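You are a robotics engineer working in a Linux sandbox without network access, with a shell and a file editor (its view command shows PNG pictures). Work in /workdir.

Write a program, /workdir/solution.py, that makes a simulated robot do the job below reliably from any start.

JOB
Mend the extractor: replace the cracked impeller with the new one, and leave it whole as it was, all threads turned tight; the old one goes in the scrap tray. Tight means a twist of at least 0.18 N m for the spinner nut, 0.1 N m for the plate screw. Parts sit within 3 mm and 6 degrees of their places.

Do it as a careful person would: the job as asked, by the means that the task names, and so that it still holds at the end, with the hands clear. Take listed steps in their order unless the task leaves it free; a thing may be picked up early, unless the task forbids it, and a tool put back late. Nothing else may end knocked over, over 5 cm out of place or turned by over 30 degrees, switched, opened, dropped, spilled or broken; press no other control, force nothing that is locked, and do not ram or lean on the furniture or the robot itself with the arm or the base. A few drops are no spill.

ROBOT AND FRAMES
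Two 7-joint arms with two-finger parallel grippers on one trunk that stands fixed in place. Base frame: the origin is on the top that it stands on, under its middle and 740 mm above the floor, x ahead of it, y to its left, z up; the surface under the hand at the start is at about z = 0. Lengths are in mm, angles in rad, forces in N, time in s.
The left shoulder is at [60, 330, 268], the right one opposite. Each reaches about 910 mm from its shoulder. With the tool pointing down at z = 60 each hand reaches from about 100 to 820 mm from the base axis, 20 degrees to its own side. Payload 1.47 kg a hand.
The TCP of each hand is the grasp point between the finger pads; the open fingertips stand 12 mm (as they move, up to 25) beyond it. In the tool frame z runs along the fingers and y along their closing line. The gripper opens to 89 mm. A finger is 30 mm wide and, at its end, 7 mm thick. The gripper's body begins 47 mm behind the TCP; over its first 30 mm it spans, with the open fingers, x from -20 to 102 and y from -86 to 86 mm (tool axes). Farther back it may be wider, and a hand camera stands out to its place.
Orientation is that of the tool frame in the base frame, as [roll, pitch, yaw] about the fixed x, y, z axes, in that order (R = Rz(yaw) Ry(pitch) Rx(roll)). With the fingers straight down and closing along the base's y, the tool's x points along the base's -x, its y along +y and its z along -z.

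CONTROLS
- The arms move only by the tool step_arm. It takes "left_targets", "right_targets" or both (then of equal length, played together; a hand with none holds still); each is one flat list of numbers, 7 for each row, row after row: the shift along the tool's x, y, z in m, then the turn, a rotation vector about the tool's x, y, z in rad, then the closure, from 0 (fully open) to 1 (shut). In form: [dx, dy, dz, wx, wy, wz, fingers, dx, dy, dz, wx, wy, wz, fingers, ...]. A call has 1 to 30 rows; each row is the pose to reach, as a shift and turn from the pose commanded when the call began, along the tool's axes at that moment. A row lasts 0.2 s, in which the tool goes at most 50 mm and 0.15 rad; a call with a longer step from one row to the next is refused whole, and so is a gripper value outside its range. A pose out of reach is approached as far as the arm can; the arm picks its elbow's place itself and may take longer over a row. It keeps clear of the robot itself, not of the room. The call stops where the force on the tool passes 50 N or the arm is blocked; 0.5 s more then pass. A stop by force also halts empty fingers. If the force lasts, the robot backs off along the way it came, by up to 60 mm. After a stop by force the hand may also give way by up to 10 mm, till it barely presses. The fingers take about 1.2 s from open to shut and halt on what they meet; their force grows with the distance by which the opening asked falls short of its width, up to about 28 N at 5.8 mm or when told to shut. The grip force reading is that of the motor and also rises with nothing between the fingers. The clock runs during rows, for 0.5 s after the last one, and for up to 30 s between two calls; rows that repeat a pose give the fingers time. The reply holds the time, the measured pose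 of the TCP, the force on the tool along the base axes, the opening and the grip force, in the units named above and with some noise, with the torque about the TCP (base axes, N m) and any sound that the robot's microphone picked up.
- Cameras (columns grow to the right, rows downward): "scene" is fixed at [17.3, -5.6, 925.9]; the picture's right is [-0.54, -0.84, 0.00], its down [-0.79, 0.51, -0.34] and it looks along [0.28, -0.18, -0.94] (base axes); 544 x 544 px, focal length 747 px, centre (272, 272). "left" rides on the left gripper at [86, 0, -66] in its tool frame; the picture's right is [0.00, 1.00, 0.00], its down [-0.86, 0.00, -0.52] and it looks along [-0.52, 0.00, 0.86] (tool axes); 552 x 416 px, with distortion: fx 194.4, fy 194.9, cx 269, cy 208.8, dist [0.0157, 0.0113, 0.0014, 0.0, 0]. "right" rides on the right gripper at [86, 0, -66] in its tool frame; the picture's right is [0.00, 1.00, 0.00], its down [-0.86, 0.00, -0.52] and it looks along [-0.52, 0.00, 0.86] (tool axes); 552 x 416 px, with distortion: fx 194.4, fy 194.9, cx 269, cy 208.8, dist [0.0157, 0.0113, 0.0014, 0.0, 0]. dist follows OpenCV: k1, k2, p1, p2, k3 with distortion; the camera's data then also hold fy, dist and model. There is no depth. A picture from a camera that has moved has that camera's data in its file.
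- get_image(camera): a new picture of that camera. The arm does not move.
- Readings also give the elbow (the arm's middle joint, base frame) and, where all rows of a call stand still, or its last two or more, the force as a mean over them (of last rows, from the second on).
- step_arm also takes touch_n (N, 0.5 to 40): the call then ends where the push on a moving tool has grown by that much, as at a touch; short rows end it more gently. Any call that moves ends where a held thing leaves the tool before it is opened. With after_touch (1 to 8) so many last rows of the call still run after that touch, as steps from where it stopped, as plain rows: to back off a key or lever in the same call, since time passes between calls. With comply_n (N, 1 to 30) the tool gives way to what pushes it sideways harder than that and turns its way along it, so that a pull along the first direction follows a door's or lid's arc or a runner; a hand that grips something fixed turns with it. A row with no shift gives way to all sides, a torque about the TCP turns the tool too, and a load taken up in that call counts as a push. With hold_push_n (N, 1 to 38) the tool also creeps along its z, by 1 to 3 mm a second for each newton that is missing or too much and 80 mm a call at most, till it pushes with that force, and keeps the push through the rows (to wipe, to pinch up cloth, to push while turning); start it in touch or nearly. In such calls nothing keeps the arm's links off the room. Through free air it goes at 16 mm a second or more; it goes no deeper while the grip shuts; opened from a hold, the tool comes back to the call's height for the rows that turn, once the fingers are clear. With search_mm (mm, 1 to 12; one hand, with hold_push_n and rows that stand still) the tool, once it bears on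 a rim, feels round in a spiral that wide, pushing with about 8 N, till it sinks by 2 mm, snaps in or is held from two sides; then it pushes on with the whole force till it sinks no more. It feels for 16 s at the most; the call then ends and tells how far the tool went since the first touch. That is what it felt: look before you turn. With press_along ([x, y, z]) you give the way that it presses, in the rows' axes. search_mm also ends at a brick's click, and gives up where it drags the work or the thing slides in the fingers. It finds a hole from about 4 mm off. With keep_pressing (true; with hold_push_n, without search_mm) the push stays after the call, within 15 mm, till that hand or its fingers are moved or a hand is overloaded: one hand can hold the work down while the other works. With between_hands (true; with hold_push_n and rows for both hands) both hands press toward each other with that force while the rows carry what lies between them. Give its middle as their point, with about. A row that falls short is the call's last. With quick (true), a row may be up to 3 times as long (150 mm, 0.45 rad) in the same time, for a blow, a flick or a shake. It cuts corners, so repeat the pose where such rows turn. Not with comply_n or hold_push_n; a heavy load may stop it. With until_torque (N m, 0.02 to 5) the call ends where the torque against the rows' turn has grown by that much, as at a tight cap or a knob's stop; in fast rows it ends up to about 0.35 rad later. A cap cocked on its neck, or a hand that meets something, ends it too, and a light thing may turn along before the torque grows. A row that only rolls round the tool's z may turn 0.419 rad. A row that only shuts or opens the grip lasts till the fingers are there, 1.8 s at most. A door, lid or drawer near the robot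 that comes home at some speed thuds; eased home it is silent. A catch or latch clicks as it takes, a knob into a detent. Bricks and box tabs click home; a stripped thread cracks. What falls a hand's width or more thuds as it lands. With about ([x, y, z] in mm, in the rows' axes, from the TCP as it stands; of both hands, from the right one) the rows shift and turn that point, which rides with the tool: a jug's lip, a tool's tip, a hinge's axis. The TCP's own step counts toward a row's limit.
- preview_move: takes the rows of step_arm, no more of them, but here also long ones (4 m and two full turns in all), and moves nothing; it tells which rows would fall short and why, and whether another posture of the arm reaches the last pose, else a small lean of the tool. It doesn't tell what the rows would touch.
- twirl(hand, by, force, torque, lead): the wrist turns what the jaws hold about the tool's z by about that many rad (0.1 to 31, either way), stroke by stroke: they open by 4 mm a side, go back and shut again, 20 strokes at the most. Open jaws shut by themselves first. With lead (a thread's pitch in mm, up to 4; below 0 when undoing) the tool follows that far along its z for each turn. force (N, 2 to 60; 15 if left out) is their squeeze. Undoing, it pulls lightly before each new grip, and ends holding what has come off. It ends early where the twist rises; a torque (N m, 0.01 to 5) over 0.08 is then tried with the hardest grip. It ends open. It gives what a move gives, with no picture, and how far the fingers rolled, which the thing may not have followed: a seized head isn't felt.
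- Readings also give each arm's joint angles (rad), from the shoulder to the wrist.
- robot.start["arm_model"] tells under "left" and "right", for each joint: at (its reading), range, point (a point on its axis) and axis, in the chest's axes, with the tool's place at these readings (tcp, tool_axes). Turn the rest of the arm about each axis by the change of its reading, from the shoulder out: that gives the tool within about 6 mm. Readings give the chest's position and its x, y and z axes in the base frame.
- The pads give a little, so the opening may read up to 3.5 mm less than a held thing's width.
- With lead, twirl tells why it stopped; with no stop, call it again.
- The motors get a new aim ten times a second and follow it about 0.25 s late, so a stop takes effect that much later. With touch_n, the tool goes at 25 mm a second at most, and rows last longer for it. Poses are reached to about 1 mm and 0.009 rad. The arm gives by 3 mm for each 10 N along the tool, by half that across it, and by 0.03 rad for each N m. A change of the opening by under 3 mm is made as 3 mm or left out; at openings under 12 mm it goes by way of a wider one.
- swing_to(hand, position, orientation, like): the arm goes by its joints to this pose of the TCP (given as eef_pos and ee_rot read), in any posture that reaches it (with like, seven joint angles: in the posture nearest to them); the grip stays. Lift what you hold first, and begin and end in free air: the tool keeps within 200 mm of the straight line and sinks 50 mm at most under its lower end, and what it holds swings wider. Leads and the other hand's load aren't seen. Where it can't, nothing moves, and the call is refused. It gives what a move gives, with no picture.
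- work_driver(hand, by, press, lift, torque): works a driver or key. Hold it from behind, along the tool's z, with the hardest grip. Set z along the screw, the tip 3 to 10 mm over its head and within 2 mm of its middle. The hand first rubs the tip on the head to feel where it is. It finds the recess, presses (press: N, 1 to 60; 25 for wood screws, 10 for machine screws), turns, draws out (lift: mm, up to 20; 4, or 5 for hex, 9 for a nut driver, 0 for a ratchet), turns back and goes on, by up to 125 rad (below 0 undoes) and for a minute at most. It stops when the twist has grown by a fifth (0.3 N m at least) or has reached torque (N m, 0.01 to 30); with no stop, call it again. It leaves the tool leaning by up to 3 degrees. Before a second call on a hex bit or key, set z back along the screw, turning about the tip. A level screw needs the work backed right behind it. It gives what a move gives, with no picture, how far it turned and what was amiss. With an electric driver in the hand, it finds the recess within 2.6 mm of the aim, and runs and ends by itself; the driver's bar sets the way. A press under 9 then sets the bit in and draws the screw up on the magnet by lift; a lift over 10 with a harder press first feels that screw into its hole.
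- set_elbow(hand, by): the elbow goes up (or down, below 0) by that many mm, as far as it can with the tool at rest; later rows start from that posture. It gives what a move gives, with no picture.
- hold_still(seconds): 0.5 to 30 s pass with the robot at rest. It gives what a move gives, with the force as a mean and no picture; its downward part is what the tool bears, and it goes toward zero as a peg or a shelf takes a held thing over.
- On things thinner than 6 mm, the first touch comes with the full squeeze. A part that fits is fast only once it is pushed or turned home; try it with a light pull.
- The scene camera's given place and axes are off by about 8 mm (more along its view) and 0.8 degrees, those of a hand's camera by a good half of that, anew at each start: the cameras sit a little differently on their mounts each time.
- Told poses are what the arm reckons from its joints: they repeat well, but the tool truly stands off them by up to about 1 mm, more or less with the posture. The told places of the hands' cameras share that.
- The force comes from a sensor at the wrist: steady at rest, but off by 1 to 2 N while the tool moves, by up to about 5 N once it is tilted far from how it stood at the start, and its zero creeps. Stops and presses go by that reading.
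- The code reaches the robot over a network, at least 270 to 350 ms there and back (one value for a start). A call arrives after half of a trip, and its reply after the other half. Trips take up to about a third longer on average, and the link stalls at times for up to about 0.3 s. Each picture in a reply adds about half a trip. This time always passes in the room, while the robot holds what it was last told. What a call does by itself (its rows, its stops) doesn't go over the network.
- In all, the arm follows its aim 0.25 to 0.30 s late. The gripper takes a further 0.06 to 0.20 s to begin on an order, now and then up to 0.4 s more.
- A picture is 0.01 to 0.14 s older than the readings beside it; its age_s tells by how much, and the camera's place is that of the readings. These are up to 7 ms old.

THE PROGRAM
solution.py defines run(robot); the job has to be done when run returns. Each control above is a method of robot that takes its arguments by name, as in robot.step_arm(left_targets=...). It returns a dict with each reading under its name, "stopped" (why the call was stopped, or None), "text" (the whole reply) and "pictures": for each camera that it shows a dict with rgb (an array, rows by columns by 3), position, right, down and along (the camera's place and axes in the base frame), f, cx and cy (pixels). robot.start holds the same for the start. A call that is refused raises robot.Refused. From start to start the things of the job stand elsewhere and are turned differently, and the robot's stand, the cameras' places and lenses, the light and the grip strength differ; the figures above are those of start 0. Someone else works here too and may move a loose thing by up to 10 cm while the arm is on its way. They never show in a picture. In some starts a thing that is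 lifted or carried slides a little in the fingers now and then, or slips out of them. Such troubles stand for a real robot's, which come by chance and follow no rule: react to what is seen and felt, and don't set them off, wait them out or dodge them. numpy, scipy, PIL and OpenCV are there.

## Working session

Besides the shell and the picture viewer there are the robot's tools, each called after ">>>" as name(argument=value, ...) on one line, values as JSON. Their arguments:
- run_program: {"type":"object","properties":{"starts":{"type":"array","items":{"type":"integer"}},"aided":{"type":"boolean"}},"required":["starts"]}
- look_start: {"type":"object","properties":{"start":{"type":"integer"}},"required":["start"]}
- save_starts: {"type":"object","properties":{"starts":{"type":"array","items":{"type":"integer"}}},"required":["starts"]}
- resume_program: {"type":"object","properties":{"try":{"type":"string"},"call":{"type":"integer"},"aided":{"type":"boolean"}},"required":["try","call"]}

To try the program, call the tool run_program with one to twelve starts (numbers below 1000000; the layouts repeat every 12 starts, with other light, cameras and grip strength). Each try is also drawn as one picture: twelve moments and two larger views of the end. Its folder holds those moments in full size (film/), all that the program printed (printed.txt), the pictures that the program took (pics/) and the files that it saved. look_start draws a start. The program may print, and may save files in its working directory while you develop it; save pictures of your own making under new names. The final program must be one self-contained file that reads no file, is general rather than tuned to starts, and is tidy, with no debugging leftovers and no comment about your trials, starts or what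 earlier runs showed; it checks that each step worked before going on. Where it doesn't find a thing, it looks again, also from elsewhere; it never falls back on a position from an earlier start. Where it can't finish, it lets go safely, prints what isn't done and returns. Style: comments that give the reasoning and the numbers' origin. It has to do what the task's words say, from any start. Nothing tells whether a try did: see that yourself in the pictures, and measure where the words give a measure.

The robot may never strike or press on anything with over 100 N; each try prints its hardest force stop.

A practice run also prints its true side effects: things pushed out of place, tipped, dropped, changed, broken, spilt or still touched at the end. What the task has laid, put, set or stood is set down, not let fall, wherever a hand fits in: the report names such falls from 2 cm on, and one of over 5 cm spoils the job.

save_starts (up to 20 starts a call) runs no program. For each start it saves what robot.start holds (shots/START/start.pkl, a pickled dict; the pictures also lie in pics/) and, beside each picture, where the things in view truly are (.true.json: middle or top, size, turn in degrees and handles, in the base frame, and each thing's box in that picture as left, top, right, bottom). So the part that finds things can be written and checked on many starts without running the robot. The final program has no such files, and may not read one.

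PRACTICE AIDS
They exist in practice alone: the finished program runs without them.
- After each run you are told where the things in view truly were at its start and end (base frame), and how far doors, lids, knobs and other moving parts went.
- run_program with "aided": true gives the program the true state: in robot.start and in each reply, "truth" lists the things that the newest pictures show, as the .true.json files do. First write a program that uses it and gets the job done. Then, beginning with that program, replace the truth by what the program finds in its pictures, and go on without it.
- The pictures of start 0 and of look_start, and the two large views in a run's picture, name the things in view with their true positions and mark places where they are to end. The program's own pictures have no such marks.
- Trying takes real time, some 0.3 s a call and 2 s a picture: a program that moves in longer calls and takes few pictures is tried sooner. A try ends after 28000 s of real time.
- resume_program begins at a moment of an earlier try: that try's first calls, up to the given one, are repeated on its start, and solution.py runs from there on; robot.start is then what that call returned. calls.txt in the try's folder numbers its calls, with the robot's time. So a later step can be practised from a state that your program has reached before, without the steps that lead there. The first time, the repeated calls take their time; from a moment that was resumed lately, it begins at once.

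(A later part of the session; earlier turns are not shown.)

```bash
cd /workdir; cat src/f_hands.py src/e_arm.py
```

```text
# ---------------------------------------------------------------------------------- handling

HOVER = 66.0  # over a grip: the fingertips then clear even the driver's cap
CARRY = 78.0  # a load's underside on its way: over the housing's rim and every loose part
AGREE = 0.5   # share of a part's edge points that must agree for it to count as seen
SURE = 0.7    # and for one picture to prove that it has moved: two sides of four fit in a wrong place too
HANDY = 330.0  # from its own base, where a hand has the most room to turn


def best_first(ways):
    """Sorts (merit, ...) tuples and drops the merits."""
    return [way[1:] for way in sorted(ways, key=lambda way: -way[0])]


class Hands:
    """Finding, fetching, carrying and placing the parts, with whichever arm has the room."""

    def __init__(self, robot):
        left, right = self.arms = Arm(robot, "left"), Arm(robot, "right")
        left.other, right.other = right, left
        parts = make_parts()
        self.housing, self.grille, self.plate, self.nut, self.old, self.new, self.tray, self.stand, self.driver = parts
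        self.room = Room(self.arms, parts)
        self.closed = self.nut_on = True
        self.fallen = None  # (arm, part, where it was missed) until that part is found again

    # ------------------------------------------------------------------------------ moving

    def travel(self, arm, goal, opening=None, then=(), alone=True):
        """Takes the hand to goal, if there is a clear way and the poses after it are in reach too."""
        if alone:
            self.retire(arm.other)
        other = arm.other.aim, arm.other.width
        for way in islice(self.room.routes(arm, arm.aim, goal, max(arm.width, opening or 0), other), 8):
            if arm.reaches([*way[1:], *then]):
                arm.opening = arm.opening if opening is None else opening
                # Each corner is held for a row, for the arm follows late and would cut it.
                legs = [[*line(a, b, 25 if arm.load else 40, 0.14), b] for a, b in zip(way, way[1:]) if np.any(a != b)]
                arm.play(sum(legs, []) + [goal])
                return True
        return False

    def retire(self, arm):
        if np.linalg.norm(arm.aim[:3] - arm.rest[:3]) > 10 and not self.travel(arm, arm.rest, alone=False):
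            raise Trouble(f"the {arm.name} hand has no way back to its rest")

    # ------------------------------------------------------------------------------ looking

    def look(self, arm):
        view = arm.look()
        if arm.load:
            view.hide(arm.load, arm.load_pose())
        return view

    def outlooks(self, arm, *spots):
        """Pictures from where the hand is, then of the spots from higher up, other sides and the other hand."""
        yield self.look(arm)
        for arm in [arm] if arm.load else [arm, arm.other]:
            for turn, spot in product((0.7, -0.7, 2.0, -2.0), spots):
                yaw = arm.azimuth(spot) + turn  # the camera looks back, from 190 ahead of the TCP to 280 behind
                goals = [pose(spot[:2] + ahead * heading(yaw), 300, yaw) for ahead in (60, 140, -40, -120)]
                if any(self.room.clearance(arm, goal, OPEN)[0] > 10 and self.travel(arm, goal) for goal in goals):
                    yield self.look(arm)

    def locate(self, arm, part):
        """Measures where the part, or what it sits in, now is; someone may have moved it by 100 mm."""
        if part.pose is None:
            return self.locate(arm, part.host)
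        shape = self.grille if part is self.housing and self.closed else part
        last, views = at_height(part.pose, part.pose[2] + (shape.home if shape is not part else 0)), []
        for view in self.outlooks(arm, last):
            views.append(view)
            guess, _ = search(views, shape, last[2], last, 130 * min(len(views), 4) ** 0.5)
            guess[3] = last[3] + (wrap(guess[3] - last[3], shape.period) if shape.period else 0)
            found, share = max((fit(views, shape, start) for start in (last, guess)), key=lambda result: result[1])
            if share > (AGREE if len(views) > 1 or np.linalg.norm((found - last)[:2]) < 4 else SURE):
                part.pose = at_height(found, part.pose[2])
                return None
        raise Trouble(f"the {part.name} is not to be seen")

    def fastened(self, part):
        return part is self.grille and self.closed or part is self.nut and self.nut_on

    def find_fallen(self, arm, part, missed):
        """Looks for a part that slipped out on its way: it may be back in its place, on the table or on the fan."""
        part.pose = None
        home, way = part.at, missed - arm.taken_at
        if part is self.driver:  # the next grip shows whether it slid back down its bore
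            if np.hypot(*(missed - home)[:2]) > 5:
                raise Trouble("the driver has fallen over")
            return
        part.pose = pose(missed, 0, missed[3])
        spots, views = [missed, arm.taken_at] if np.hypot(*way[:2]) > 100 else [missed], []
        for view in self.outlooks(arm, *spots):
            for other in (self.grille, self.plate, self.nut, self.old, self.new):
                if other.aside and other is not part:
                    view.hide(other, other.pose)
            views.append(view)
            if len(views) <= len(spots):  # it takes two pictures to tell the height
                continue
            half = np.abs(way[:2]) / 2 + 90 + 20 * len(views)
            guesses = [search(views, part, z, missed - way / 2, half)[0] for z in (0, home[2], SHAFT_TOP, RIM)]
            found, share = max((fit(views, part, guess, FALLEN) for guess in guesses), key=lambda result: result[1])
            seated, seated_share = fit(views, part, home)
            back = seated_share > max(share - 0.1, AGREE) and np.linalg.norm((seated - home)[:3]) < 4
            if back and (self.fastened(part) or part not in (self.grille, self.nut)):
                part.pose = None
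                return
            if share > AGREE:
                found[3] = missed[3] + (wrap(found[3] - missed[3], part.period) if part.period else 0)
                part.pose = pose(found, 0, found[3]) if found[2] < 6 else found
                return
        raise Trouble(f"the {part.name} fell and is not to be seen")

    def check_load(self, arm, exact=True):
        """Measures how the load lies in the fingers, where it may have slid, and returns the picture.

        Only an exact job needs to see it.
        """
        part, view = arm.load, arm.look()
        grip = pose((0, 0), part.grip_height, -arm.held[3])

        def merit(result):  # of two fits that are about as good, the one that moved less
            moved = compose(result[0], grip) - compose(compose(view.tool, arm.held), grip)
            return result[1] - 0.02 * min(np.linalg.norm(moved[:3]), 6) - np.hypot(*moved[4:])

        # A slide down the fingers looks much like one toward the camera, so it is the last thing tried.
        for slides in ([(0, 0), (-6, 0), (6, 0)], [(x, z) for x in (0, -6, 6) for z in (0, 6, -6, -12, -18)]):
            guesses = [compose(view.tool, arm.held + [x, 0, z, 0, 0, 0]) for x, z in slides]
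            found, share = max((fit([view], part, guess, play, 10, about=grip) for guess in guesses
                                for play in (part.play * [1, 1, 1, 1, 0, 0], part.play)), key=merit)
            if share > AGREE:
                break
        if abs(arm.width - part.grip_width) > 4 or exact and share < 0.4:
            raise Trouble(f"the {part.name} is not in the hand as it should be")
        if share >= 0.4:
            arm.held = compose(inverse(view.tool), found)
        return view

    # ------------------------------------------------------------------------------ gripping

    def grips(self, arm, part, at, lean=0.0):
        """Tool poses that grip the part at that pose, the room that each has, and how handy each is."""
        height = at[2] + part.grip_height + 12 * abs(lean)  # a leaning fingertip dips with its corner
        yaws = arm.unwound(at, at[3] + part.grip_turn + np.arange(0, 6.28, part.period or np.pi / 8))
        tools = np.array([pose(at, height, yaw, lean * heading(yaw)) for yaw in yaws])
        room = np.min([self.room.clearance(arm, tools + [0, 0, up, 0, 0, 0], part.opening, [at, part.at])
                       for up in (0, 90)], 0)
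        strain = 4 * np.abs(yaws - arm.azimuth(at)) + np.abs(arm.radius(at) - HANDY) / 40
        return tools, room, np.minimum(room, 30) - strain

    def choices(self, part, end=None, leans=(0.0, 0.12, 0.22)):
        """Ways (arm, tool pose) to grip the part that will also do at the pose end(arm), the best first.

        Near its own base an arm has room only if the hand leans away from it.
        """
        for lean in leans:
            found = []
            for arm in self.arms:
                tools, room, merit = self.grips(arm, part, part.at, lean)
                if end:  # a round part may be turned at will on its way
                    _, end_room, end_merit = self.grips(arm, part, end(arm), lean)
                    room = np.minimum(room, end_room if part.period else end_room.max())
                    merit = merit + (end_merit if part.period else end_merit.max())
                at_work = np.linalg.norm(arm.aim[:3] - arm.rest[:3]) > 10
                found += [(m + 5 * at_work, arm, tool) for m, r, tool in zip(merit, room, tools) if r > 5]
            yield from best_first(found)[:8]

    def fetch(self, part, choices):
        """Grips the part in the first of choices() that can be reached; returns the arm."""
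        for _ in range(4):
            before = part.at
            for arm, tool in islice(choices(), 24):
                if self.travel(arm, at_height(tool, tool[2] + HOVER), part.opening, [tool]):
                    break
            else:
                raise Trouble(f"no hand can reach the {part.name}")
            grip = compose(inverse(before), tool)
            self.locate(arm, part)
            tool = compose(part.at, grip)
            tool[3] = arm.aim[3] + wrap(tool[3] - arm.aim[3])
            hover = at_height(tool, tool[2] + HOVER)
            if np.linalg.norm(hover[:3] - arm.aim[:3]) > 12 or abs(hover[3] - arm.aim[3]) > 0.15:
                continue  # it isn't where it was: choose and look again
            arm.align(hover)
            if not arm.rise(-HOVER, 5, touch_n=5):
                arm.grip(0)
                if abs(arm.width - part.grip_width) < 3:
                    at = part.at
                    if part is self.driver or not part.period:  # these count their yaw from the hand's
                        at[3] = tool[3]
                    arm.load, arm.held, arm.taken_at = part, compose(inverse(tool), at), at
                    arm.held[3] = wrap(arm.held[3])
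                    return arm
                arm.grip(part.opening)
            arm.move(hover, 10)
        raise Trouble(f"the fingers don't get hold of the {part.name}")

    def lift(self, arm, to=CARRY):
        """Lifts the load, the first 24 mm gently. What is held back is set down again and let go."""
        part, start = arm.load, arm.aim
        if arm.rise(24, 2.5, touch_n=7):
            arm.move(start, 2.5)
            if not part.aside:
                self.closed |= part is self.grille
                self.nut_on |= part is self.nut
            self.release(arm, 0 if part.aside else None)
            raise Stuck(f"the {part.name} doesn't come free")
        part.pose = None
        arm.rise(max(to - arm.load_pose()[2], 1), 12)

    # ------------------------------------------------------------------------------ placing

    def bring(self, arm, at, height=CARRY):
        """Carries the load to that height over the pose."""
        return self.travel(arm, arm.carrying(at_height(at, height)), then=[arm.carrying(at)])

    def bring_handily(self, arm, at):
        """Carries the load over the pose, with a yaw that suits the arm; returns that pose, or None."""
        if arm.load.period:
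            yaws = [arm.unwound(at, at[3] - arm.held[3]) + arm.held[3]]
        else:
            tools, _, merit = self.grips(arm, arm.load, at, -arm.held[4])
            yaws = tools[np.argsort(-merit)[:5], 3]
        return next((goal for goal in (pose(at, at[2], yaw) for yaw in yaws) if self.bring(arm, goal)), None)

    def over(self, arm, at, height):
        """Whether the load hangs at that height over the pose, which a new look may have moved."""
        return np.linalg.norm(arm.load_pose()[:3] - [at[0], at[1], height]) < 12

    def lower(self, arm, at, force=3.0, step=4.0):
        """Lowers the load till it bears on something; returns how far it then is over that pose."""
        arm.rise(at[2] - 4 - arm.load_pose()[2], step, touch_n=force)
        return arm.load_pose()[2] - at[2]

    def wiggle(self, arm, radius, twist=0.0, force=3.0):
        """Presses lightly and goes once round a small circle, so that the load finds its way in."""
        angles = np.linspace(0, 2 * np.pi, 17)
        steps = np.zeros((17, 6))
        steps[:, :2], steps[:, 3] = heading(angles).T, twist * np.sin(3 * angles)
        circle = arm.carrying(compose(arm.aim, arm.held) + radius * steps)
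        arm.play(polyline([arm.aim, *circle, arm.aim], turn=0.14), hold_push_n=force)

    def seat(self, arm, at, above, slack=2.5):
        """Lowers the load into a close fit from that height; where it hangs on the rim, it is wiggled in."""
        arm.align(arm.carrying(at_height(at, above)))
        twist = 0.014 if arm.load in (self.plate, self.grille) else 0  # 1 mm at their edges
        for radius in (1.0, 1.5, 2.2, 3.0):
            if self.lower(arm, at) < slack:
                return
            self.wiggle(arm, radius, twist)
        if self.lower(arm, at) > slack:
            raise Trouble(f"the {arm.load.name} doesn't go into its place")

    def release(self, arm, loose_at=None):
        """Lets go; a part that isn't in its place keeps its pose, at the height loose_at."""
        part, at = arm.load, arm.load_pose()
        part.pose = None if loose_at is None else pose(at, loose_at, at[3])
        arm.load = None
        arm.grip(part.opening)
        arm.rise(HOVER, 15)

    def can_park(self, arm, part):
        """Whether the arm has some choice of spots for the part."""
        return len(list(islice(self.room.free_spots(arm, part, arm.rest, -part.grip_turn), 6))) == 6

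    def park(self, arm, near=None):
        """Sets the load down on a free spot of the table."""
        part = arm.load
        for at in islice(self.room.free_spots(arm, part, arm.aim if near is None else near, arm.held[3]), 0, 60, 4):
            if self.room.table_room(at[None]) and self.bring(arm, at):
                self.check_load(arm, exact=False)
                arm.move(arm.carrying(at_height(at, 50)), 15)
                if self.lower(arm, at) < 8:
                    return self.release(arm, 0)
                arm.move(arm.carrying(at_height(at, CARRY)), 15)
                self.room.table &= np.linalg.norm(MAP - at[:3], axis=-1) > part.half[0]  # something lies there
        raise Trouble(f"there is no free spot for the {part.name}")


# ---------------------------------------------------------------------------------- the arms

class Arm:
    """One arm: turns absolute poses into the relative rows of step_arm and keeps the readings.

    aim is the pose last commanded; load is the part in the fingers, held its pose in the hand, and
    taken_at where it was gripped.
    """

    def __init__(self, robot, name):
        self.robot, self.name, self.reply = robot, name, robot.start
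        model = robot.start["arm_model"][name]
        self.shoulder = np.add(robot.start["chest position"], model["point"][0])
        self.side = np.sign(self.shoulder[1])
        self.rest = pose((310, 330 * self.side), 470, -0.45 * self.side)  # the other wrist passes under it
        # Which way round the wrist is wound shows only in the last joint's reading.
        wound = self.azimuth(self.read("eef_pos")) - model["axis"][0][2] * self.read("joint angles")[6]
        self.aim = pose((0, 0), 0, wound)
        self.aim = self.pose
        self.opening = OPEN
        self.mount, self.idle = np.zeros(6), 0.0
        self.load = self.held = self.taken_at = self.other = None

    def read(self, key):
        return np.array(self.reply[f"{self.name}_{key}"], float)

    @property
    def pose(self):
        axes = Rotation.from_euler("xyz", self.read("ee_rot")).as_matrix() @ FLIP
        return pose_of(self.read("eef_pos"), axes, self.aim[3])

    @property
    def width(self):
        return float(self.read("grip_width"))

    @property
    def push(self):
        """The force with which the tool bears down; below 0 it pulls."""
        return float(self.read("ft_force")[2])

    def azimuth(self, point):
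        return np.arctan2(point[1] - self.shoulder[1], point[0] - self.shoulder[0])

    def radius(self, point):
        return np.hypot(point[0] - self.shoulder[0], point[1] - self.shoulder[1])

    def unwound(self, point, yaw):
        """Of the yaws a full turn apart, the one that twists the wrist least at that point."""
        return self.azimuth(point) + wrap(yaw - self.azimuth(point))

    def carrying(self, poses):
        """The tool poses that put the load at these poses."""
        grip = inverse(self.held)
        return np.reshape([compose(p, grip) for p in np.atleast_2d(poses)], np.shape(poses))

    def load_pose(self):
        return compose(self.pose, self.held)

    @property
    def load_yaw(self):
        return compose(self.aim, self.held)[3]

    def rows(self, poses):
        start = frame(self.aim) @ FLIP
        shifts = (poses[:, :3] - self.aim[:3]) @ start / 1000
        turns = Rotation.from_matrix(start.T @ frame(poses) @ FLIP).as_rotvec()
        # A rotation vector flips at half a turn; the rows must run on through it.
        flipped = turns[:, 2] * (poses[:, 3] - self.aim[3]) > 1
        turns[flipped] *= 1 - 2 * np.pi / np.linalg.norm(turns[flipped], axis=1, keepdims=True)
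        return {self.name + "_targets": np.c_[shifts, turns, np.full(len(poses), 1 - self.opening / OPEN)].ravel().tolist()}

    def reaches(self, way):
        """Whether the arm can go from its aim along these corners."""
        for count in (30, 12):
            poses = polyline([self.aim, *way], 40, 0.5)
            poses = poses[np.unique(np.linspace(0, len(poses) - 1, count).round().astype(int))]
            try:
                return "would fall short" not in self.robot.preview_move(**self.rows(poses))["text"]
            except self.robot.Refused:
                pass
        return False

    def play(self, poses, **options):
        """Goes through the poses; tells whether a touch or twist that was asked for ended it."""
        poses = np.array(poses, ndmin=2)
        for batch in np.array_split(poses, np.ceil(len(poses) / 30)):
            path = [self.aim, *batch]
            if "hold_push_n" in options:
                options["press_along"] = (-frame(self.aim)[2] @ FLIP).tolist()
            self.reply = self.robot.step_arm(**self.rows(batch), **options)
            stopped, self.aim = self.reply["stopped"], batch[-1].copy()
            if stopped or "out of reach" in self.reply["text"]:
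                # After a touch the commanded pose lies on the path; after other stops it is the measured one.
                path = polyline(path, 0.5)
                off = path - self.pose
                self.aim = path[np.argmin(np.linalg.norm(off[:, :3], axis=1) + 20 * np.abs(wrap(off[:, 3])))]
                if not stopped or "row's line" not in stopped:
                    self.aim = self.pose
                if not stopped or "asked" not in stopped:
                    raise Trouble(f"{self.name} hand: {stopped or 'a pose was out of reach'}")
                return True
            if "hold_push_n" in options:  # the push stays, and the arm gives by 0.3 mm for each N
                poses[:, 2] += self.pose[2] - 0.3 * self.push - self.aim[2]
                self.aim = batch[-1].copy()
            elif np.linalg.norm(self.read("ft_force")) < 2:
                self.aim += 0.25 * (self.pose - self.aim)  # wears off what earlier stops left unknown
        return False

    def move(self, goal, step=30.0, **options):
        return self.play(line(self.aim, goal, step), **options)

    def rise(self, by, step=20.0, **options):
        return self.move(at_height(self.aim, self.aim[2] + by), step, **options)

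    def wait(self, rows=3, **options):
        self.play([self.aim] * rows, **options)

    def align(self, goal):
        """Comes down to a pose in free air, and once more where the joints' play left the load off it."""
        point, aim = (0, 0, 0) if self.load is None else self.held[:3], goal
        for _ in range(3):
            self.play([*line(self.aim, at_height(aim, aim[2] + 3), 15), aim, aim])
            miss = place(goal, point) - place(self.pose, point)
            if np.hypot(*miss[:2]) < 0.5:
                break
            aim = self.aim + 0.8 * np.r_[miss, goal[3] - self.pose[3], 0, 0]

    def grip(self, opening):
        if opening != self.opening:
            self.opening = opening
            self.play(self.aim)

    def roll(self, yaw, step, climb=0.0, rest=1, **options):
        """Turns the load to this yaw about the vertical through it, step rad a row at most, and rests for some rows.

        Nothing else changes on the way, or until_torque would take a side load for a twist.
        """
        start = compose(self.aim, self.held)
        axis = pose(start, start[2], 0)
        tool = compose(inverse(axis), self.aim)
        rows = [compose(turn, tool) for turn in line(axis, pose(axis, axis[2] + climb, yaw - start[3]), turn=step)]
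        try:
            return self.play(rows + rows[-1:] * rest, **options)
        except self.robot.Refused:  # only a tool that rolls about its own z may take steps over 0.15 rad
            if step <= 0.14:
                raise
            return self.roll(yaw, 0.14, climb, rest, **options)

    def look(self):
        return View(self.robot.get_image(camera=self.name)["pictures"][self.name], self.pose, self.width, self.mount)

    @property
    def twist(self):
        """The torque on the tool about the vertical since the last tare."""
        return self.read("moment")[2] - self.idle

    def tare(self):
        self.idle += self.twist
```

```bash
cd /workdir; cat src/a_geo.py src/b_see.py src/c_parts.py
```

```text
"""Mends the extractor fan: grille, plate screws, plate, spinner nut and cracked impeller come
off, the new impeller goes on, and everything goes back in the reverse order.

Lengths are in mm, angles in rad, forces in N, torques in N m.
A tool pose is [x, y, z, yaw, lean x, lean y]: the fingers point down, the hand's camera stands
toward the azimuth yaw, and the wrist is then tipped toward (lean x, lean y) by that vector's
length. A thing's pose is [x, y, z, yaw] of the middle of its underside.
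"""
from itertools import islice, product

import cv2
import numpy as np
from scipy import ndimage
from scipy.optimize import least_squares
from scipy.spatial import cKDTree
from scipy.spatial.distance import cdist
from scipy.spatial.transform import Rotation

QUARTER = np.pi / 2
OPEN = 89.0
FLIP = np.diag([1.0, -1.0, -1.0])  # from a pose's axes (z up) to the tool's (z along the fingers)


class Trouble(Exception):
    """A step did not work."""


class Stuck(Trouble):
    """A part that should be free is held fast."""


# ---------------------------------------------------------------------------------- geometry

def wrap(angle, period=2 * np.pi):
    return (angle + period / 2) % period - period / 2


def heading(angle):
    return np.array([np.cos(angle), np.sin(angle)])


def pose(xy, z, yaw, lean=(0.0, 0.0)):
    return np.array([xy[0], xy[1], z, yaw, lean[0], lean[1]], float)


def at_height(p, z):
    p = np.array(p, float)
    p[..., 2] = z
    return p


def tipping(lean):
    """Rotations that tip the vertical toward each lean vector."""
    flat = np.reshape(lean, (-1, 2))
    turns = Rotation.from_rotvec(np.c_[-flat[:, 1], flat[:, 0], np.zeros(len(flat))])
    return turns.as_matrix().reshape(np.shape(lean)[:-1] + (3, 3))


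def frame(p):
    """The axes of one pose or many, as columns, with z up."""
    c, s = np.cos(p[..., 3]), np.sin(p[..., 3])
    o = np.zeros_like(c)
    return tipping(p[..., 4:6]) @ np.stack([c, -s, o, s, c, o, o, o, o + 1], -1).reshape(c.shape + (3, 3))


def pose_of(position, axes, near_yaw):
    """The pose with these axes; of the yaws a full turn apart, the one nearest near_yaw."""
    lean = axes[:2, 2] / np.sinc(np.arccos(np.clip(axes[2, 2], -1, 1)) / np.pi)
    x = tipping(lean).T @ axes[:, 0]
    return pose(position, position[2], near_yaw + wrap(np.arctan2(x[1], x[0]) - near_yaw), lean)


def place(p, points):
    """Points given in the axes of pose p, in the base frame."""
    return p[:3] + np.asarray(points, float) @ frame(p).T


def compose(a, b):
    """Pose b, given in the axes of pose a, in the base frame."""
    return pose_of(place(a, b[:3]), frame(a) @ frame(b), a[3] + b[3])


def inverse(p):
    return pose_of(-p[:3] @ frame(p), frame(p).T, -p[3])


def line(a, b, step=30.0, turn=0.13):
    """Poses from a (left out) to b, at most step mm and turn rad apart."""
    d = b - a
    n = max(1, np.linalg.norm(d[:3]) / step, np.linalg.norm(d[3:]) / turn)
    n = int(np.ceil(n - 1e-9))
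    return a + d * np.arange(1, n + 1)[:, None] / n


def polyline(points, step=30.0, turn=0.13):
    return np.vstack([line(a, b, step, turn) for a, b in zip(points[:-1], points[1:])])


# ---------------------------------------------------------------------------------- the parts

class Edge:
    """Points on a visible edge of a part, with their outward normals, in the part's axes.

    With a width it is a bright strip of that width, else a step down in the colour channel.
    Where the camera stands outside a side wall, the outline runs along the wall's foot instead.
    """

    def __init__(self, outline, channel, width=0.0, foot=None):
        self.points, self.normals = outline
        self.channel, self.width = channel, width
        self.foot = None if foot is None else foot[0]


def square(half, z, count=12):
    t, one = np.linspace(-0.85, 0.85, count), np.ones(count)
    unit = np.vstack([np.c_[one, t], np.c_[t, one], np.c_[-one, t], np.c_[t, -one]])
    return np.c_[unit * half, np.full(4 * count, z)], np.c_[np.trunc(unit), np.zeros(4 * count)]


def ring(radius, z, centre=(0.0, 0.0), count=36):
    normals = np.c_[heading(np.arange(count) * 2 * np.pi / count).T, np.zeros(count)]
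    return normals * radius + [centre[0], centre[1], z], normals


def mirrored(points, normal):
    """These points and their mirror images across the x axis, all with one normal."""
    points, normals = np.array(points, float), np.tile(np.array(normal, float), (len(points), 1))
    return np.vstack([points, points * [1, -1, 1]]), np.vstack([normals, normals * [1, -1, 1]])


class Part:
    """A thing's shape and, once it is known, its pose.

    half, height: the box around it, with more boxes (x, y, half x, half y, top) in extra;
    period: the turn after which its edges look the same (0: round);
    grip: height of the TCP over its underside, the hand's turn, the part's width there, and the
    opening to come in with; home: the height of its underside in the fan.
    """

    def __init__(self, name, half, height, period, edges, grip=(0, 0, 0, 0), home=0.0, extra=()):
        self.name, self.half, self.height = name, np.broadcast_to(half, 2), height
        self.period, self.edges, self.home = period, edges, home
        self.grip_height, self.grip_turn, self.grip_width, self.opening = grip
        self.boxes = [(0, 0, *self.half, height), *extra]
        outline = square(self.half, 0, 8)[0] if period else ring(self.half[0], 0, count=12)[0]
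        corners = [(x, y, 0) for x in (-self.half[0], self.half[0]) for y in (-self.half[1], self.half[1])]
        self.outline = np.vstack([outline, corners]) if period else outline
        self.play = np.array([5, 1, 3, 0.02, 0.06, 0.005])  # how far it may lie off in the fingers
        self.pose = None  # set only while it lies loose, out of its place in its host
        self.host, self.seat = None, pose((0, 0), home, 0)

    @property
    def at(self):
        if self.pose is not None:
            return self.pose.copy()
        return None if self.host is None or self.host.pose is None else compose(self.host.pose, self.seat)

    @property
    def aside(self):
        return self.pose is not None and self.pose[2] < 8


# ---------------------------------------------------------------------------------- pictures

# Mixes of red, green and blue in which each part stands out from the table and its neighbours.
CHANNELS = {"white": (0.1, 0.4, 0.5), "dark": (-0.4, -0.4, -0.2), "red": (1.0, -1.0, 0.0),
            "green": (-0.6, 1.0, 0.0), "blue": (-1.0, 0.2, 0.8), "wood": (0.25, 0.75, -1.0),
            "steel": (1.0, 0.0, 0.0)}


def finger_reach(width):
    """How far the fingertips stand beyond the TCP: they swing on 52 mm links."""
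    return np.sqrt(52.0 ** 2 - ((width - 20) / 2) ** 2) - 26.75


class View:
    """One picture of a hand camera. mount is that camera's shared, calibrated mounting error."""

    def __init__(self, picture, tool, width, mount):
        self.rgb = picture["rgb"].astype(np.float32)
        self.told_origin = np.array(picture["position"], float)
        self.told_axes = np.array([picture["right"], picture["down"], picture["along"]], float).T
        self.focal = np.array([picture["f"], picture.get("fy", picture["f"])])
        self.centre = np.array([picture["cx"], picture["cy"]])
        self.dist = np.array(picture.get("dist", np.zeros(5)), float)
        self.tool, self.mount, self.planes = tool, mount, {}

        # The fingers, their links and the gripper's body (from 27 mm behind the TCP) hide the rest.
        clear = np.ones(self.rgb.shape[:2], np.uint8)
        inner, tip = width / 2 - 1, -finger_reach(width) - 1
        for side in (-1, 1):
            for outline in (((inner, tip), (inner + 9, tip), (inner, 25), (inner + 17, 25)),
                            ((inner, 8), (inner + 26, 8), (inner - 8, 45), (inner + 50, 45))):
                corners = [(x, side * y, z) for x in (-17, 17) for y, z in outline]
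                pixels = self.project(place(tool, corners), np.zeros(6))
                cv2.fillConvexPoly(clear, cv2.convexHull(pixels.astype(np.int32)), 0)
        clear[int(self.project(place(tool, (0, 0, 38)), np.zeros(6))[1]):] = 0
        self.clear = cv2.erode(clear, np.ones((11, 11), np.uint8), borderValue=0)

    def hide(self, part, at):
        """Leaves out the part at that pose, and what lies behind it."""
        points = place(at, np.vstack([part.outline, part.outline + [0, 0, part.height]]))
        hull = cv2.convexHull(self.project(points).astype(np.int32))
        cv2.fillConvexPoly(self.clear, hull, 0)
        cv2.polylines(self.clear, [hull], True, 0, 11)

    def camera(self, mount=None):
        mount = self.mount if mount is None else mount
        return (self.told_origin + self.told_axes @ mount[:3],
                self.told_axes @ Rotation.from_rotvec(mount[3:]).as_matrix())

    def project(self, points, mount=None):
        origin, axes = self.camera(mount)
        c = (np.asarray(points) - origin) @ axes
        depth = np.maximum(c[..., 2], 0.3 * np.abs(c[..., :2]).max(-1) + 1e-6)  # keeps what is behind outside
        x, y = c[..., 0] / depth, c[..., 1] / depth
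        k1, k2, p1, p2, k3 = self.dist
        r2 = x * x + y * y
        gain = 1 + r2 * (k1 + r2 * (k2 + r2 * k3))
        return self.centre + self.focal * np.stack([x * gain + 2 * p1 * x * y + p2 * (r2 + 2 * x * x),
                                                    y * gain + 2 * p2 * x * y + p1 * (r2 + 2 * y * y)], -1)

    def plane(self, channel):
        if channel not in self.planes:
            self.planes[channel] = self.rgb @ np.float32(CHANNELS[channel])
        return self.planes[channel]

    def sample(self, image, pixels):
        pixels = np.asarray(pixels, np.float32)
        flat = pixels.reshape(-1, pixels.shape[-2], 2)
        return cv2.remap(image, flat, None, cv2.INTER_LINEAR).reshape(pixels.shape[:-1] + image.shape[2:])

    def sees(self, pixels):
        return self.sample(self.clear, pixels) > 0

    def trace(self, edge, points, normals, reach):
        """Seeks the edge within reach pixels across each expected point.

        Returns the pixels found, the directions sought in, which were in view and which showed it.
        """
        pixels = self.project(points)
        along = self.project(points + np.cross(normals, [0, 0, 1])) - pixels
        along /= np.linalg.norm(along, axis=1, keepdims=True) + 1e-9
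        across = along[:, ::-1] * [1, -1]
        scale = np.sum((self.project(points + normals) - pixels) * across, 1)
        across *= np.sign(scale)[:, None]
        steps = np.arange(-reach, reach + 0.1, 0.25)

        def drop(offset):
            def profile(shift):
                spots = pixels[:, None] + (steps + (offset + shift)[:, None])[..., None] * across[:, None]
                return sum(self.sample(self.plane(edge.channel), spots + a * along[:, None]) for a in (-1.5, 0, 1.5))
            return (profile(-0.75) - profile(0.75)) / 3

        half = edge.width * np.abs(scale) / 2
        strength = np.maximum(drop(half), 0)
        if edge.width:
            strength = np.sqrt(strength * np.maximum(-drop(-half), 0))
        strength = ndimage.gaussian_filter1d(strength, 2, axis=1, mode="nearest")
        best = strength.argmax(1)
        inside = np.clip(best, 1, len(steps) - 2)
        before, peak, after = (strength[np.arange(len(points)), inside + k] for k in (-1, 0, 1))
        fine = np.clip((before - after) / (2 * (before - 2 * peak + after) - 1e-6), -1, 1)
        found = pixels + (steps[inside] + 0.25 * fine)[:, None] * across
        visible = self.sees(pixels)
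        return found, across, visible, visible & (best == inside) & (peak > 5)  # 5: above the grain


def drift(before, outline, now, expected):
    """How many pixels the steel that one picture shows within an outline lies off the expected one in another."""
    outline, expected = before.project(outline), now.project(expected)
    size = int(np.ptp(outline, axis=0).max()) + 2
    patch, window = (cv2.resize(cv2.getRectSubPix(view.plane("steel"), (side, side), pixels.mean(0)), None, fx=3, fy=3)
                     for view, pixels, side in ((before, outline, size), (now, expected, size + 16)))
    _, likeness, _, corner = cv2.minMaxLoc(cv2.matchTemplate(window, patch, cv2.TM_CCOEFF_NORMED))
    return np.hypot(*np.divide(corner, 3) - 8) if likeness > 0.6 else np.inf


def grid(centre, half, cell, z):
    """A level grid of points; rows run along y, columns along x."""
    half = np.broadcast_to(half, 2)
    x, y = (centre[k] + cell * np.arange(-(half[k] // cell), half[k] // cell + 1) for k in (0, 1))
    return np.stack(np.broadcast_arrays(x[None], y[:, None], float(z)), -1)


def stencil(edge_list, yaw, cell):
    """What the edges look like from straight above: +1 on their bright side, -1 on the dark one."""
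    band = 2.5 * cell
    size = int((max(np.linalg.norm(e.points[:, :2], axis=1).max() + e.width for e in edge_list) + band) / cell) + 1
    spots = grid((0, 0), size * cell, cell, 0) @ frame(pose((0, 0), 0, yaw))
    image = np.zeros(spots.shape[:2], np.float32)
    for edge in edge_list:
        apart, nearest = cKDTree(edge.points[:, :2]).query(spots[..., :2])
        out = np.sum((spots - edge.points[nearest]) * edge.normals[nearest], -1)
        if edge.width:
            out = np.abs(out) - edge.width / 2
        spacing = np.linalg.norm(edge.points[1] - edge.points[0])
        near = (np.abs(out) < band) & (apart < band + edge.width / 2 + spacing / 2)
        image[near] = np.clip(-2 * out[near] / cell, -1, 1)
    used = image != 0
    image[used] -= image[used].mean()
    return image / np.linalg.norm(image), used.astype(np.float32)


def search(views, part, z, centre, half):
    """The best match for a part that stands at height z, within half of centre: (pose, score).

    Each picture is laid flat at the height of the part's first edge and correlated with the
    stencil. Only a real part lies at the same place in all of them; the leaflet's prints do not.
    """
    level = part.edges[0].points[0, 2]
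    edge_list = [e for e in part.edges if abs(e.points[0, 2] - level) < 3]
    cell = float(np.clip(part.half[0] / 18, 1, 2.5 if len(edge_list) > 1 or part.edges[0].width else 4))
    spots = grid(centre, np.add(half, 1.5 * part.half[0]), cell, z + level)
    yaws = np.arange(0, part.period, 0.06) if part.period else [0.0]
    stencils = [stencil(edge_list, yaw, cell) for yaw in yaws]
    used = np.max([u for _, u in stencils], 0)
    scores, turns = [], []
    for view in views:
        pixels = view.project(spots)
        seen = view.sees(pixels)
        flat = view.sample(view.plane(edge_list[0].channel), pixels)
        flat = np.where(seen, flat - np.median(flat[seen]) if seen.any() else 0, 0).astype(np.float32)
        mean, power = (cv2.filter2D(f, -1, used / used.sum()) for f in (flat, flat * flat))
        spread = np.sqrt(np.maximum(power - mean * mean, 0) + 10 ** 2)  # 10: less is no contrast
        match = np.array([cv2.filter2D(flat, -1, s) / np.sqrt(u.sum()) for s, u in stencils]) / spread
        scores.append(match.max(0))
        turns.append(match.argmax(0))
    # Uncalibrated cameras are off by up to 12 mm each.
    slack = np.ones((2 * int(12 / cell) + 1,) * 2, np.uint8)
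    scores = np.array(scores) * np.all(np.abs(spots[..., :2] - centre[:2]) <= half, -1)
    votes = sum(cv2.dilate(np.maximum(s, 0) ** 3, slack) for s in scores)
    scores *= cv2.dilate(np.uint8(votes >= votes.max()), slack)
    k, row, column = np.unravel_index(scores.argmax(), scores.shape)
    return pose(spots[row, column], z, yaws[turns[k][row, column]]), float(scores[k, row, column])


# How far each of a pose's six numbers may be off before a fit (0: it is taken as known).
STANDING = np.array([20, 20, 0, 0.3, 0, 0])
ANY_HEIGHT = np.array([20, 20, 20, 0.3, 0, 0])
FALLEN = np.array([20, 20, 10, 0.3, 0.03, 0.03])
MOUNTING = np.array([5, 5, 5, 0.01, 0.01, 0.01])  # as far as the cameras are said to be off


def fit(views, part, guess, doubt=STANDING, reach=6.0, seems_at=None, about=np.zeros(6)):
    """Fits the part's edges to the pictures: (pose, share of the points in view that agree).

    doubt is given for the pose about in the part's axes, reach in pixels. Given the pose at which the
    part seems to be in each picture, the mounting error of their camera is fitted too, and stored.
    """
    calibrate = seems_at is not None
    doubt = np.r_[doubt * [1, 1, 1, part.period > 0, 1, 1], MOUNTING * calibrate]
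    free = doubt > 0
    now = np.r_[np.zeros(6), views[0].mount]
    pivot, back = compose(guess, about), inverse(about)
    axes = frame(pivot)
    least = 0.3 * sum(len(edge.points) for edge in part.edges)  # a few points prove nothing

    def misses(values):
        trial = now.copy()
        trial[free] = values
        return np.concatenate([
            np.sum((view.project(pivot[:3] + place(trial, points) @ axes.T, trial[6:] if calibrate else None)
                    - found) * across, 1) for view, points, found, across in matches])

    for pixels in (reach, max(0.6 * reach, 3), 3, 2.5):
        matches, in_view = [], 0
        for view, at in zip(views, seems_at or [compose(compose(pivot, now[:6]), back)] * len(views)):
            eye = (view.camera()[0] - at[:3]) @ frame(at)
            rows = []
            for edge in part.edges:
                points = edge.points
                if edge.foot is not None:
                    outside = np.sum((eye - points) * edge.normals, 1) > 0
                    points = np.where(outside[:, None], edge.foot, points)
                found, across, visible, good = view.trace(edge, place(at, points), edge.normals @ frame(at).T, pixels)
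                rows.append((place(back, points[good]), found[good], across[good]))
                in_view += visible.sum()
            matches.append((view, *map(np.vstack, zip(*rows))))
        if sum(len(m[1]) for m in matches) < 8:
            return guess.copy(), 0.0
        soft = 4.0 if seems_at else pixels / 6  # misses beyond this many pixels count ever less
        now[free] = least_squares(lambda v: np.r_[soft * np.arcsinh(misses(v) / soft), v / doubt[free]],
                                  now[free], x_scale=doubt[free], max_nfev=15).x
        seems_at = None
        if calibrate:
            views[0].mount[:] = now[6:]
    agreeing = np.sum(np.abs(misses(now[free])) < 1.2)
    return compose(compose(pivot, now[:6]), back), float(agreeing / max(in_view, least))


def seeming_pose(view, part, near, half):
    """Where a camera that isn't calibrated shows the part, at whatever height: (pose, share)."""
    guess, _ = max((search([view], part, near[2] + up, near, half) for up in (-10, -5, 0, 5, 10)), key=lambda s: s[1])
    guess[3] = near[3] + wrap(guess[3] - near[3], part.period)
    return fit([view], part, guess, ANY_HEIGHT, 4)


# Measures of the extractor and its driver, taken from close pictures and by touch.
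PLATE_TOP, SHAFT_TOP, RIM, SPOUT_TOP, POST_TOP, TRAY_FLOOR = 56.0, 54.0, 62.0, 52.0, 85.0, 4.0
SPOUT = (22.0, 97.0, 35.0, 17.0, SPOUT_TOP)  # on the housing's +y side
SCREWS = ((61.2, 0.0), (-61.2, 0.0))
SCREW_IN, SCREW_OUT = 57.0, 63.0  # height of the driver's tip in a screw that is tight or free
SCREW_RECESS, SCREW_PITCH = 3.0, 1.0
SCREWS_LAND = 58.0  # the plate's height at which the free screws that hang from it land on their threads
SCREW_TURNS = 6.55  # the thread's six turns, and half a turn to be sure
NUT_PITCH, NUT_TURNS = 1.25, 6.4
BORE = (-33.0, 27.5)  # the driver's place in its stand


def make_parts():
    louvres = [Edge(square(half, 15.8), "white", 6.0) for half in (63.05, 51.7, 40.3, 29.1)]
    # The driver's edges are those of its red cap and collar, on the flat (+x) that faces the camera.
    handle = [Edge(mirrored([(15.6, y, 189.4) for y in (5.5, 7, 8.5)], (1, 0, 0)), "red"),
              Edge(mirrored([(10.3, y, 125.2) for y in (1, 3, 5)], (-1, 0, 0)), "red"),
              Edge(mirrored([(9.0, y, 103.0) for y in (1, 2.5, 4)], (1, 0, 0)), "red"),
              Edge(mirrored([(x, 14.8, 197.0) for x in (2, 5, 8)], (0, 1, 0)), "red"),
              Edge(mirrored([(3.0, 11.9, z) for z in (108, 112)], (0, 1, 0)), "red")]
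    rings = [[Edge(ring(39.75, 34), channel, 8.5, foot=ring(39.75, 32.7))] for channel in ("white", "green")]
    parts = housing, grille, plate, nut, old, new, _, stand, driver = [
        Part("housing", 80, RIM, QUARTER, [Edge(square(78, 59.7, 20), "white", 4.0)], extra=[SPOUT]),
        Part("grille", 80, 32, QUARTER, louvres + [Edge(square(21, 31, 6), "white")], (43, 0, 42, 62), 57.7),
        Part("plate", 75.5, 15, QUARTER, [Edge(square(75.5, 2.7, 20), "blue", foot=square(75.5, 0, 20))],
             (20.5, QUARTER / 2, 82, OPEN), 52.0),
        Part("nut", 14, 20, 0, [Edge(ring(11.8, 15.5), "red", foot=ring(13.3, 0))], (30, 0, 27.6, 44), 42.0),
        Part("old impeller", 44, 34, 0, rings[0], (38, 0, 23.3, 38), 12.0),
        Part("new impeller", 44, 34, 0, rings[1], (38, 0, 23.3, 38), 12.0),
        Part("tray", (75, 65), 30, np.pi, [Edge(square((75, 65), 30), "red", foot=square((72, 62), 0))]),
        Part("stand", (55, 47.5), 32, np.pi, [Edge(square((55, 47.5), 12), "wood", foot=square((55, 47.5), 0))],
             extra=[(*BORE, 18, 18, POST_TOP)]),
        Part("driver", 17, 205, QUARTER, handle, (172, 0, 31.7, 55), 12.0),
    ]
    for part in (grille, plate, nut, old, new):
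        part.host = housing
    driver.host, driver.seat[:2] = stand, BORE
    old.play = new.play = np.array([4, 1, 2, 0, 0.03, 0.003])
    nut.play = np.array([4, 1, 0.5, 0, 0, 0])  # too small for a picture to tell its lean
    return parts


# Marks that are measured from close up: the end of the driver's shaft, a screw's head, the stand's bore.
TIP = [Edge(mirrored([(0.3, y, 0) for y in (0.2, 0.5, 0.8, 1.1)], (1, 0, 0)), "dark"),
       Edge(mirrored([(0, 2.7, z) for z in (6, 7.5, 9, 10.5)], (0, 1, 0)), "dark")]
SCREW_HEAD = Part("screw", 4.7, 3, 0, [Edge(ring(4.7, 2, count=16), "steel")])
BORE_MOUTH = Part("bore", 3.1, 0, 0, [Edge(ring(3.1, 0, count=16), "dark")])
```

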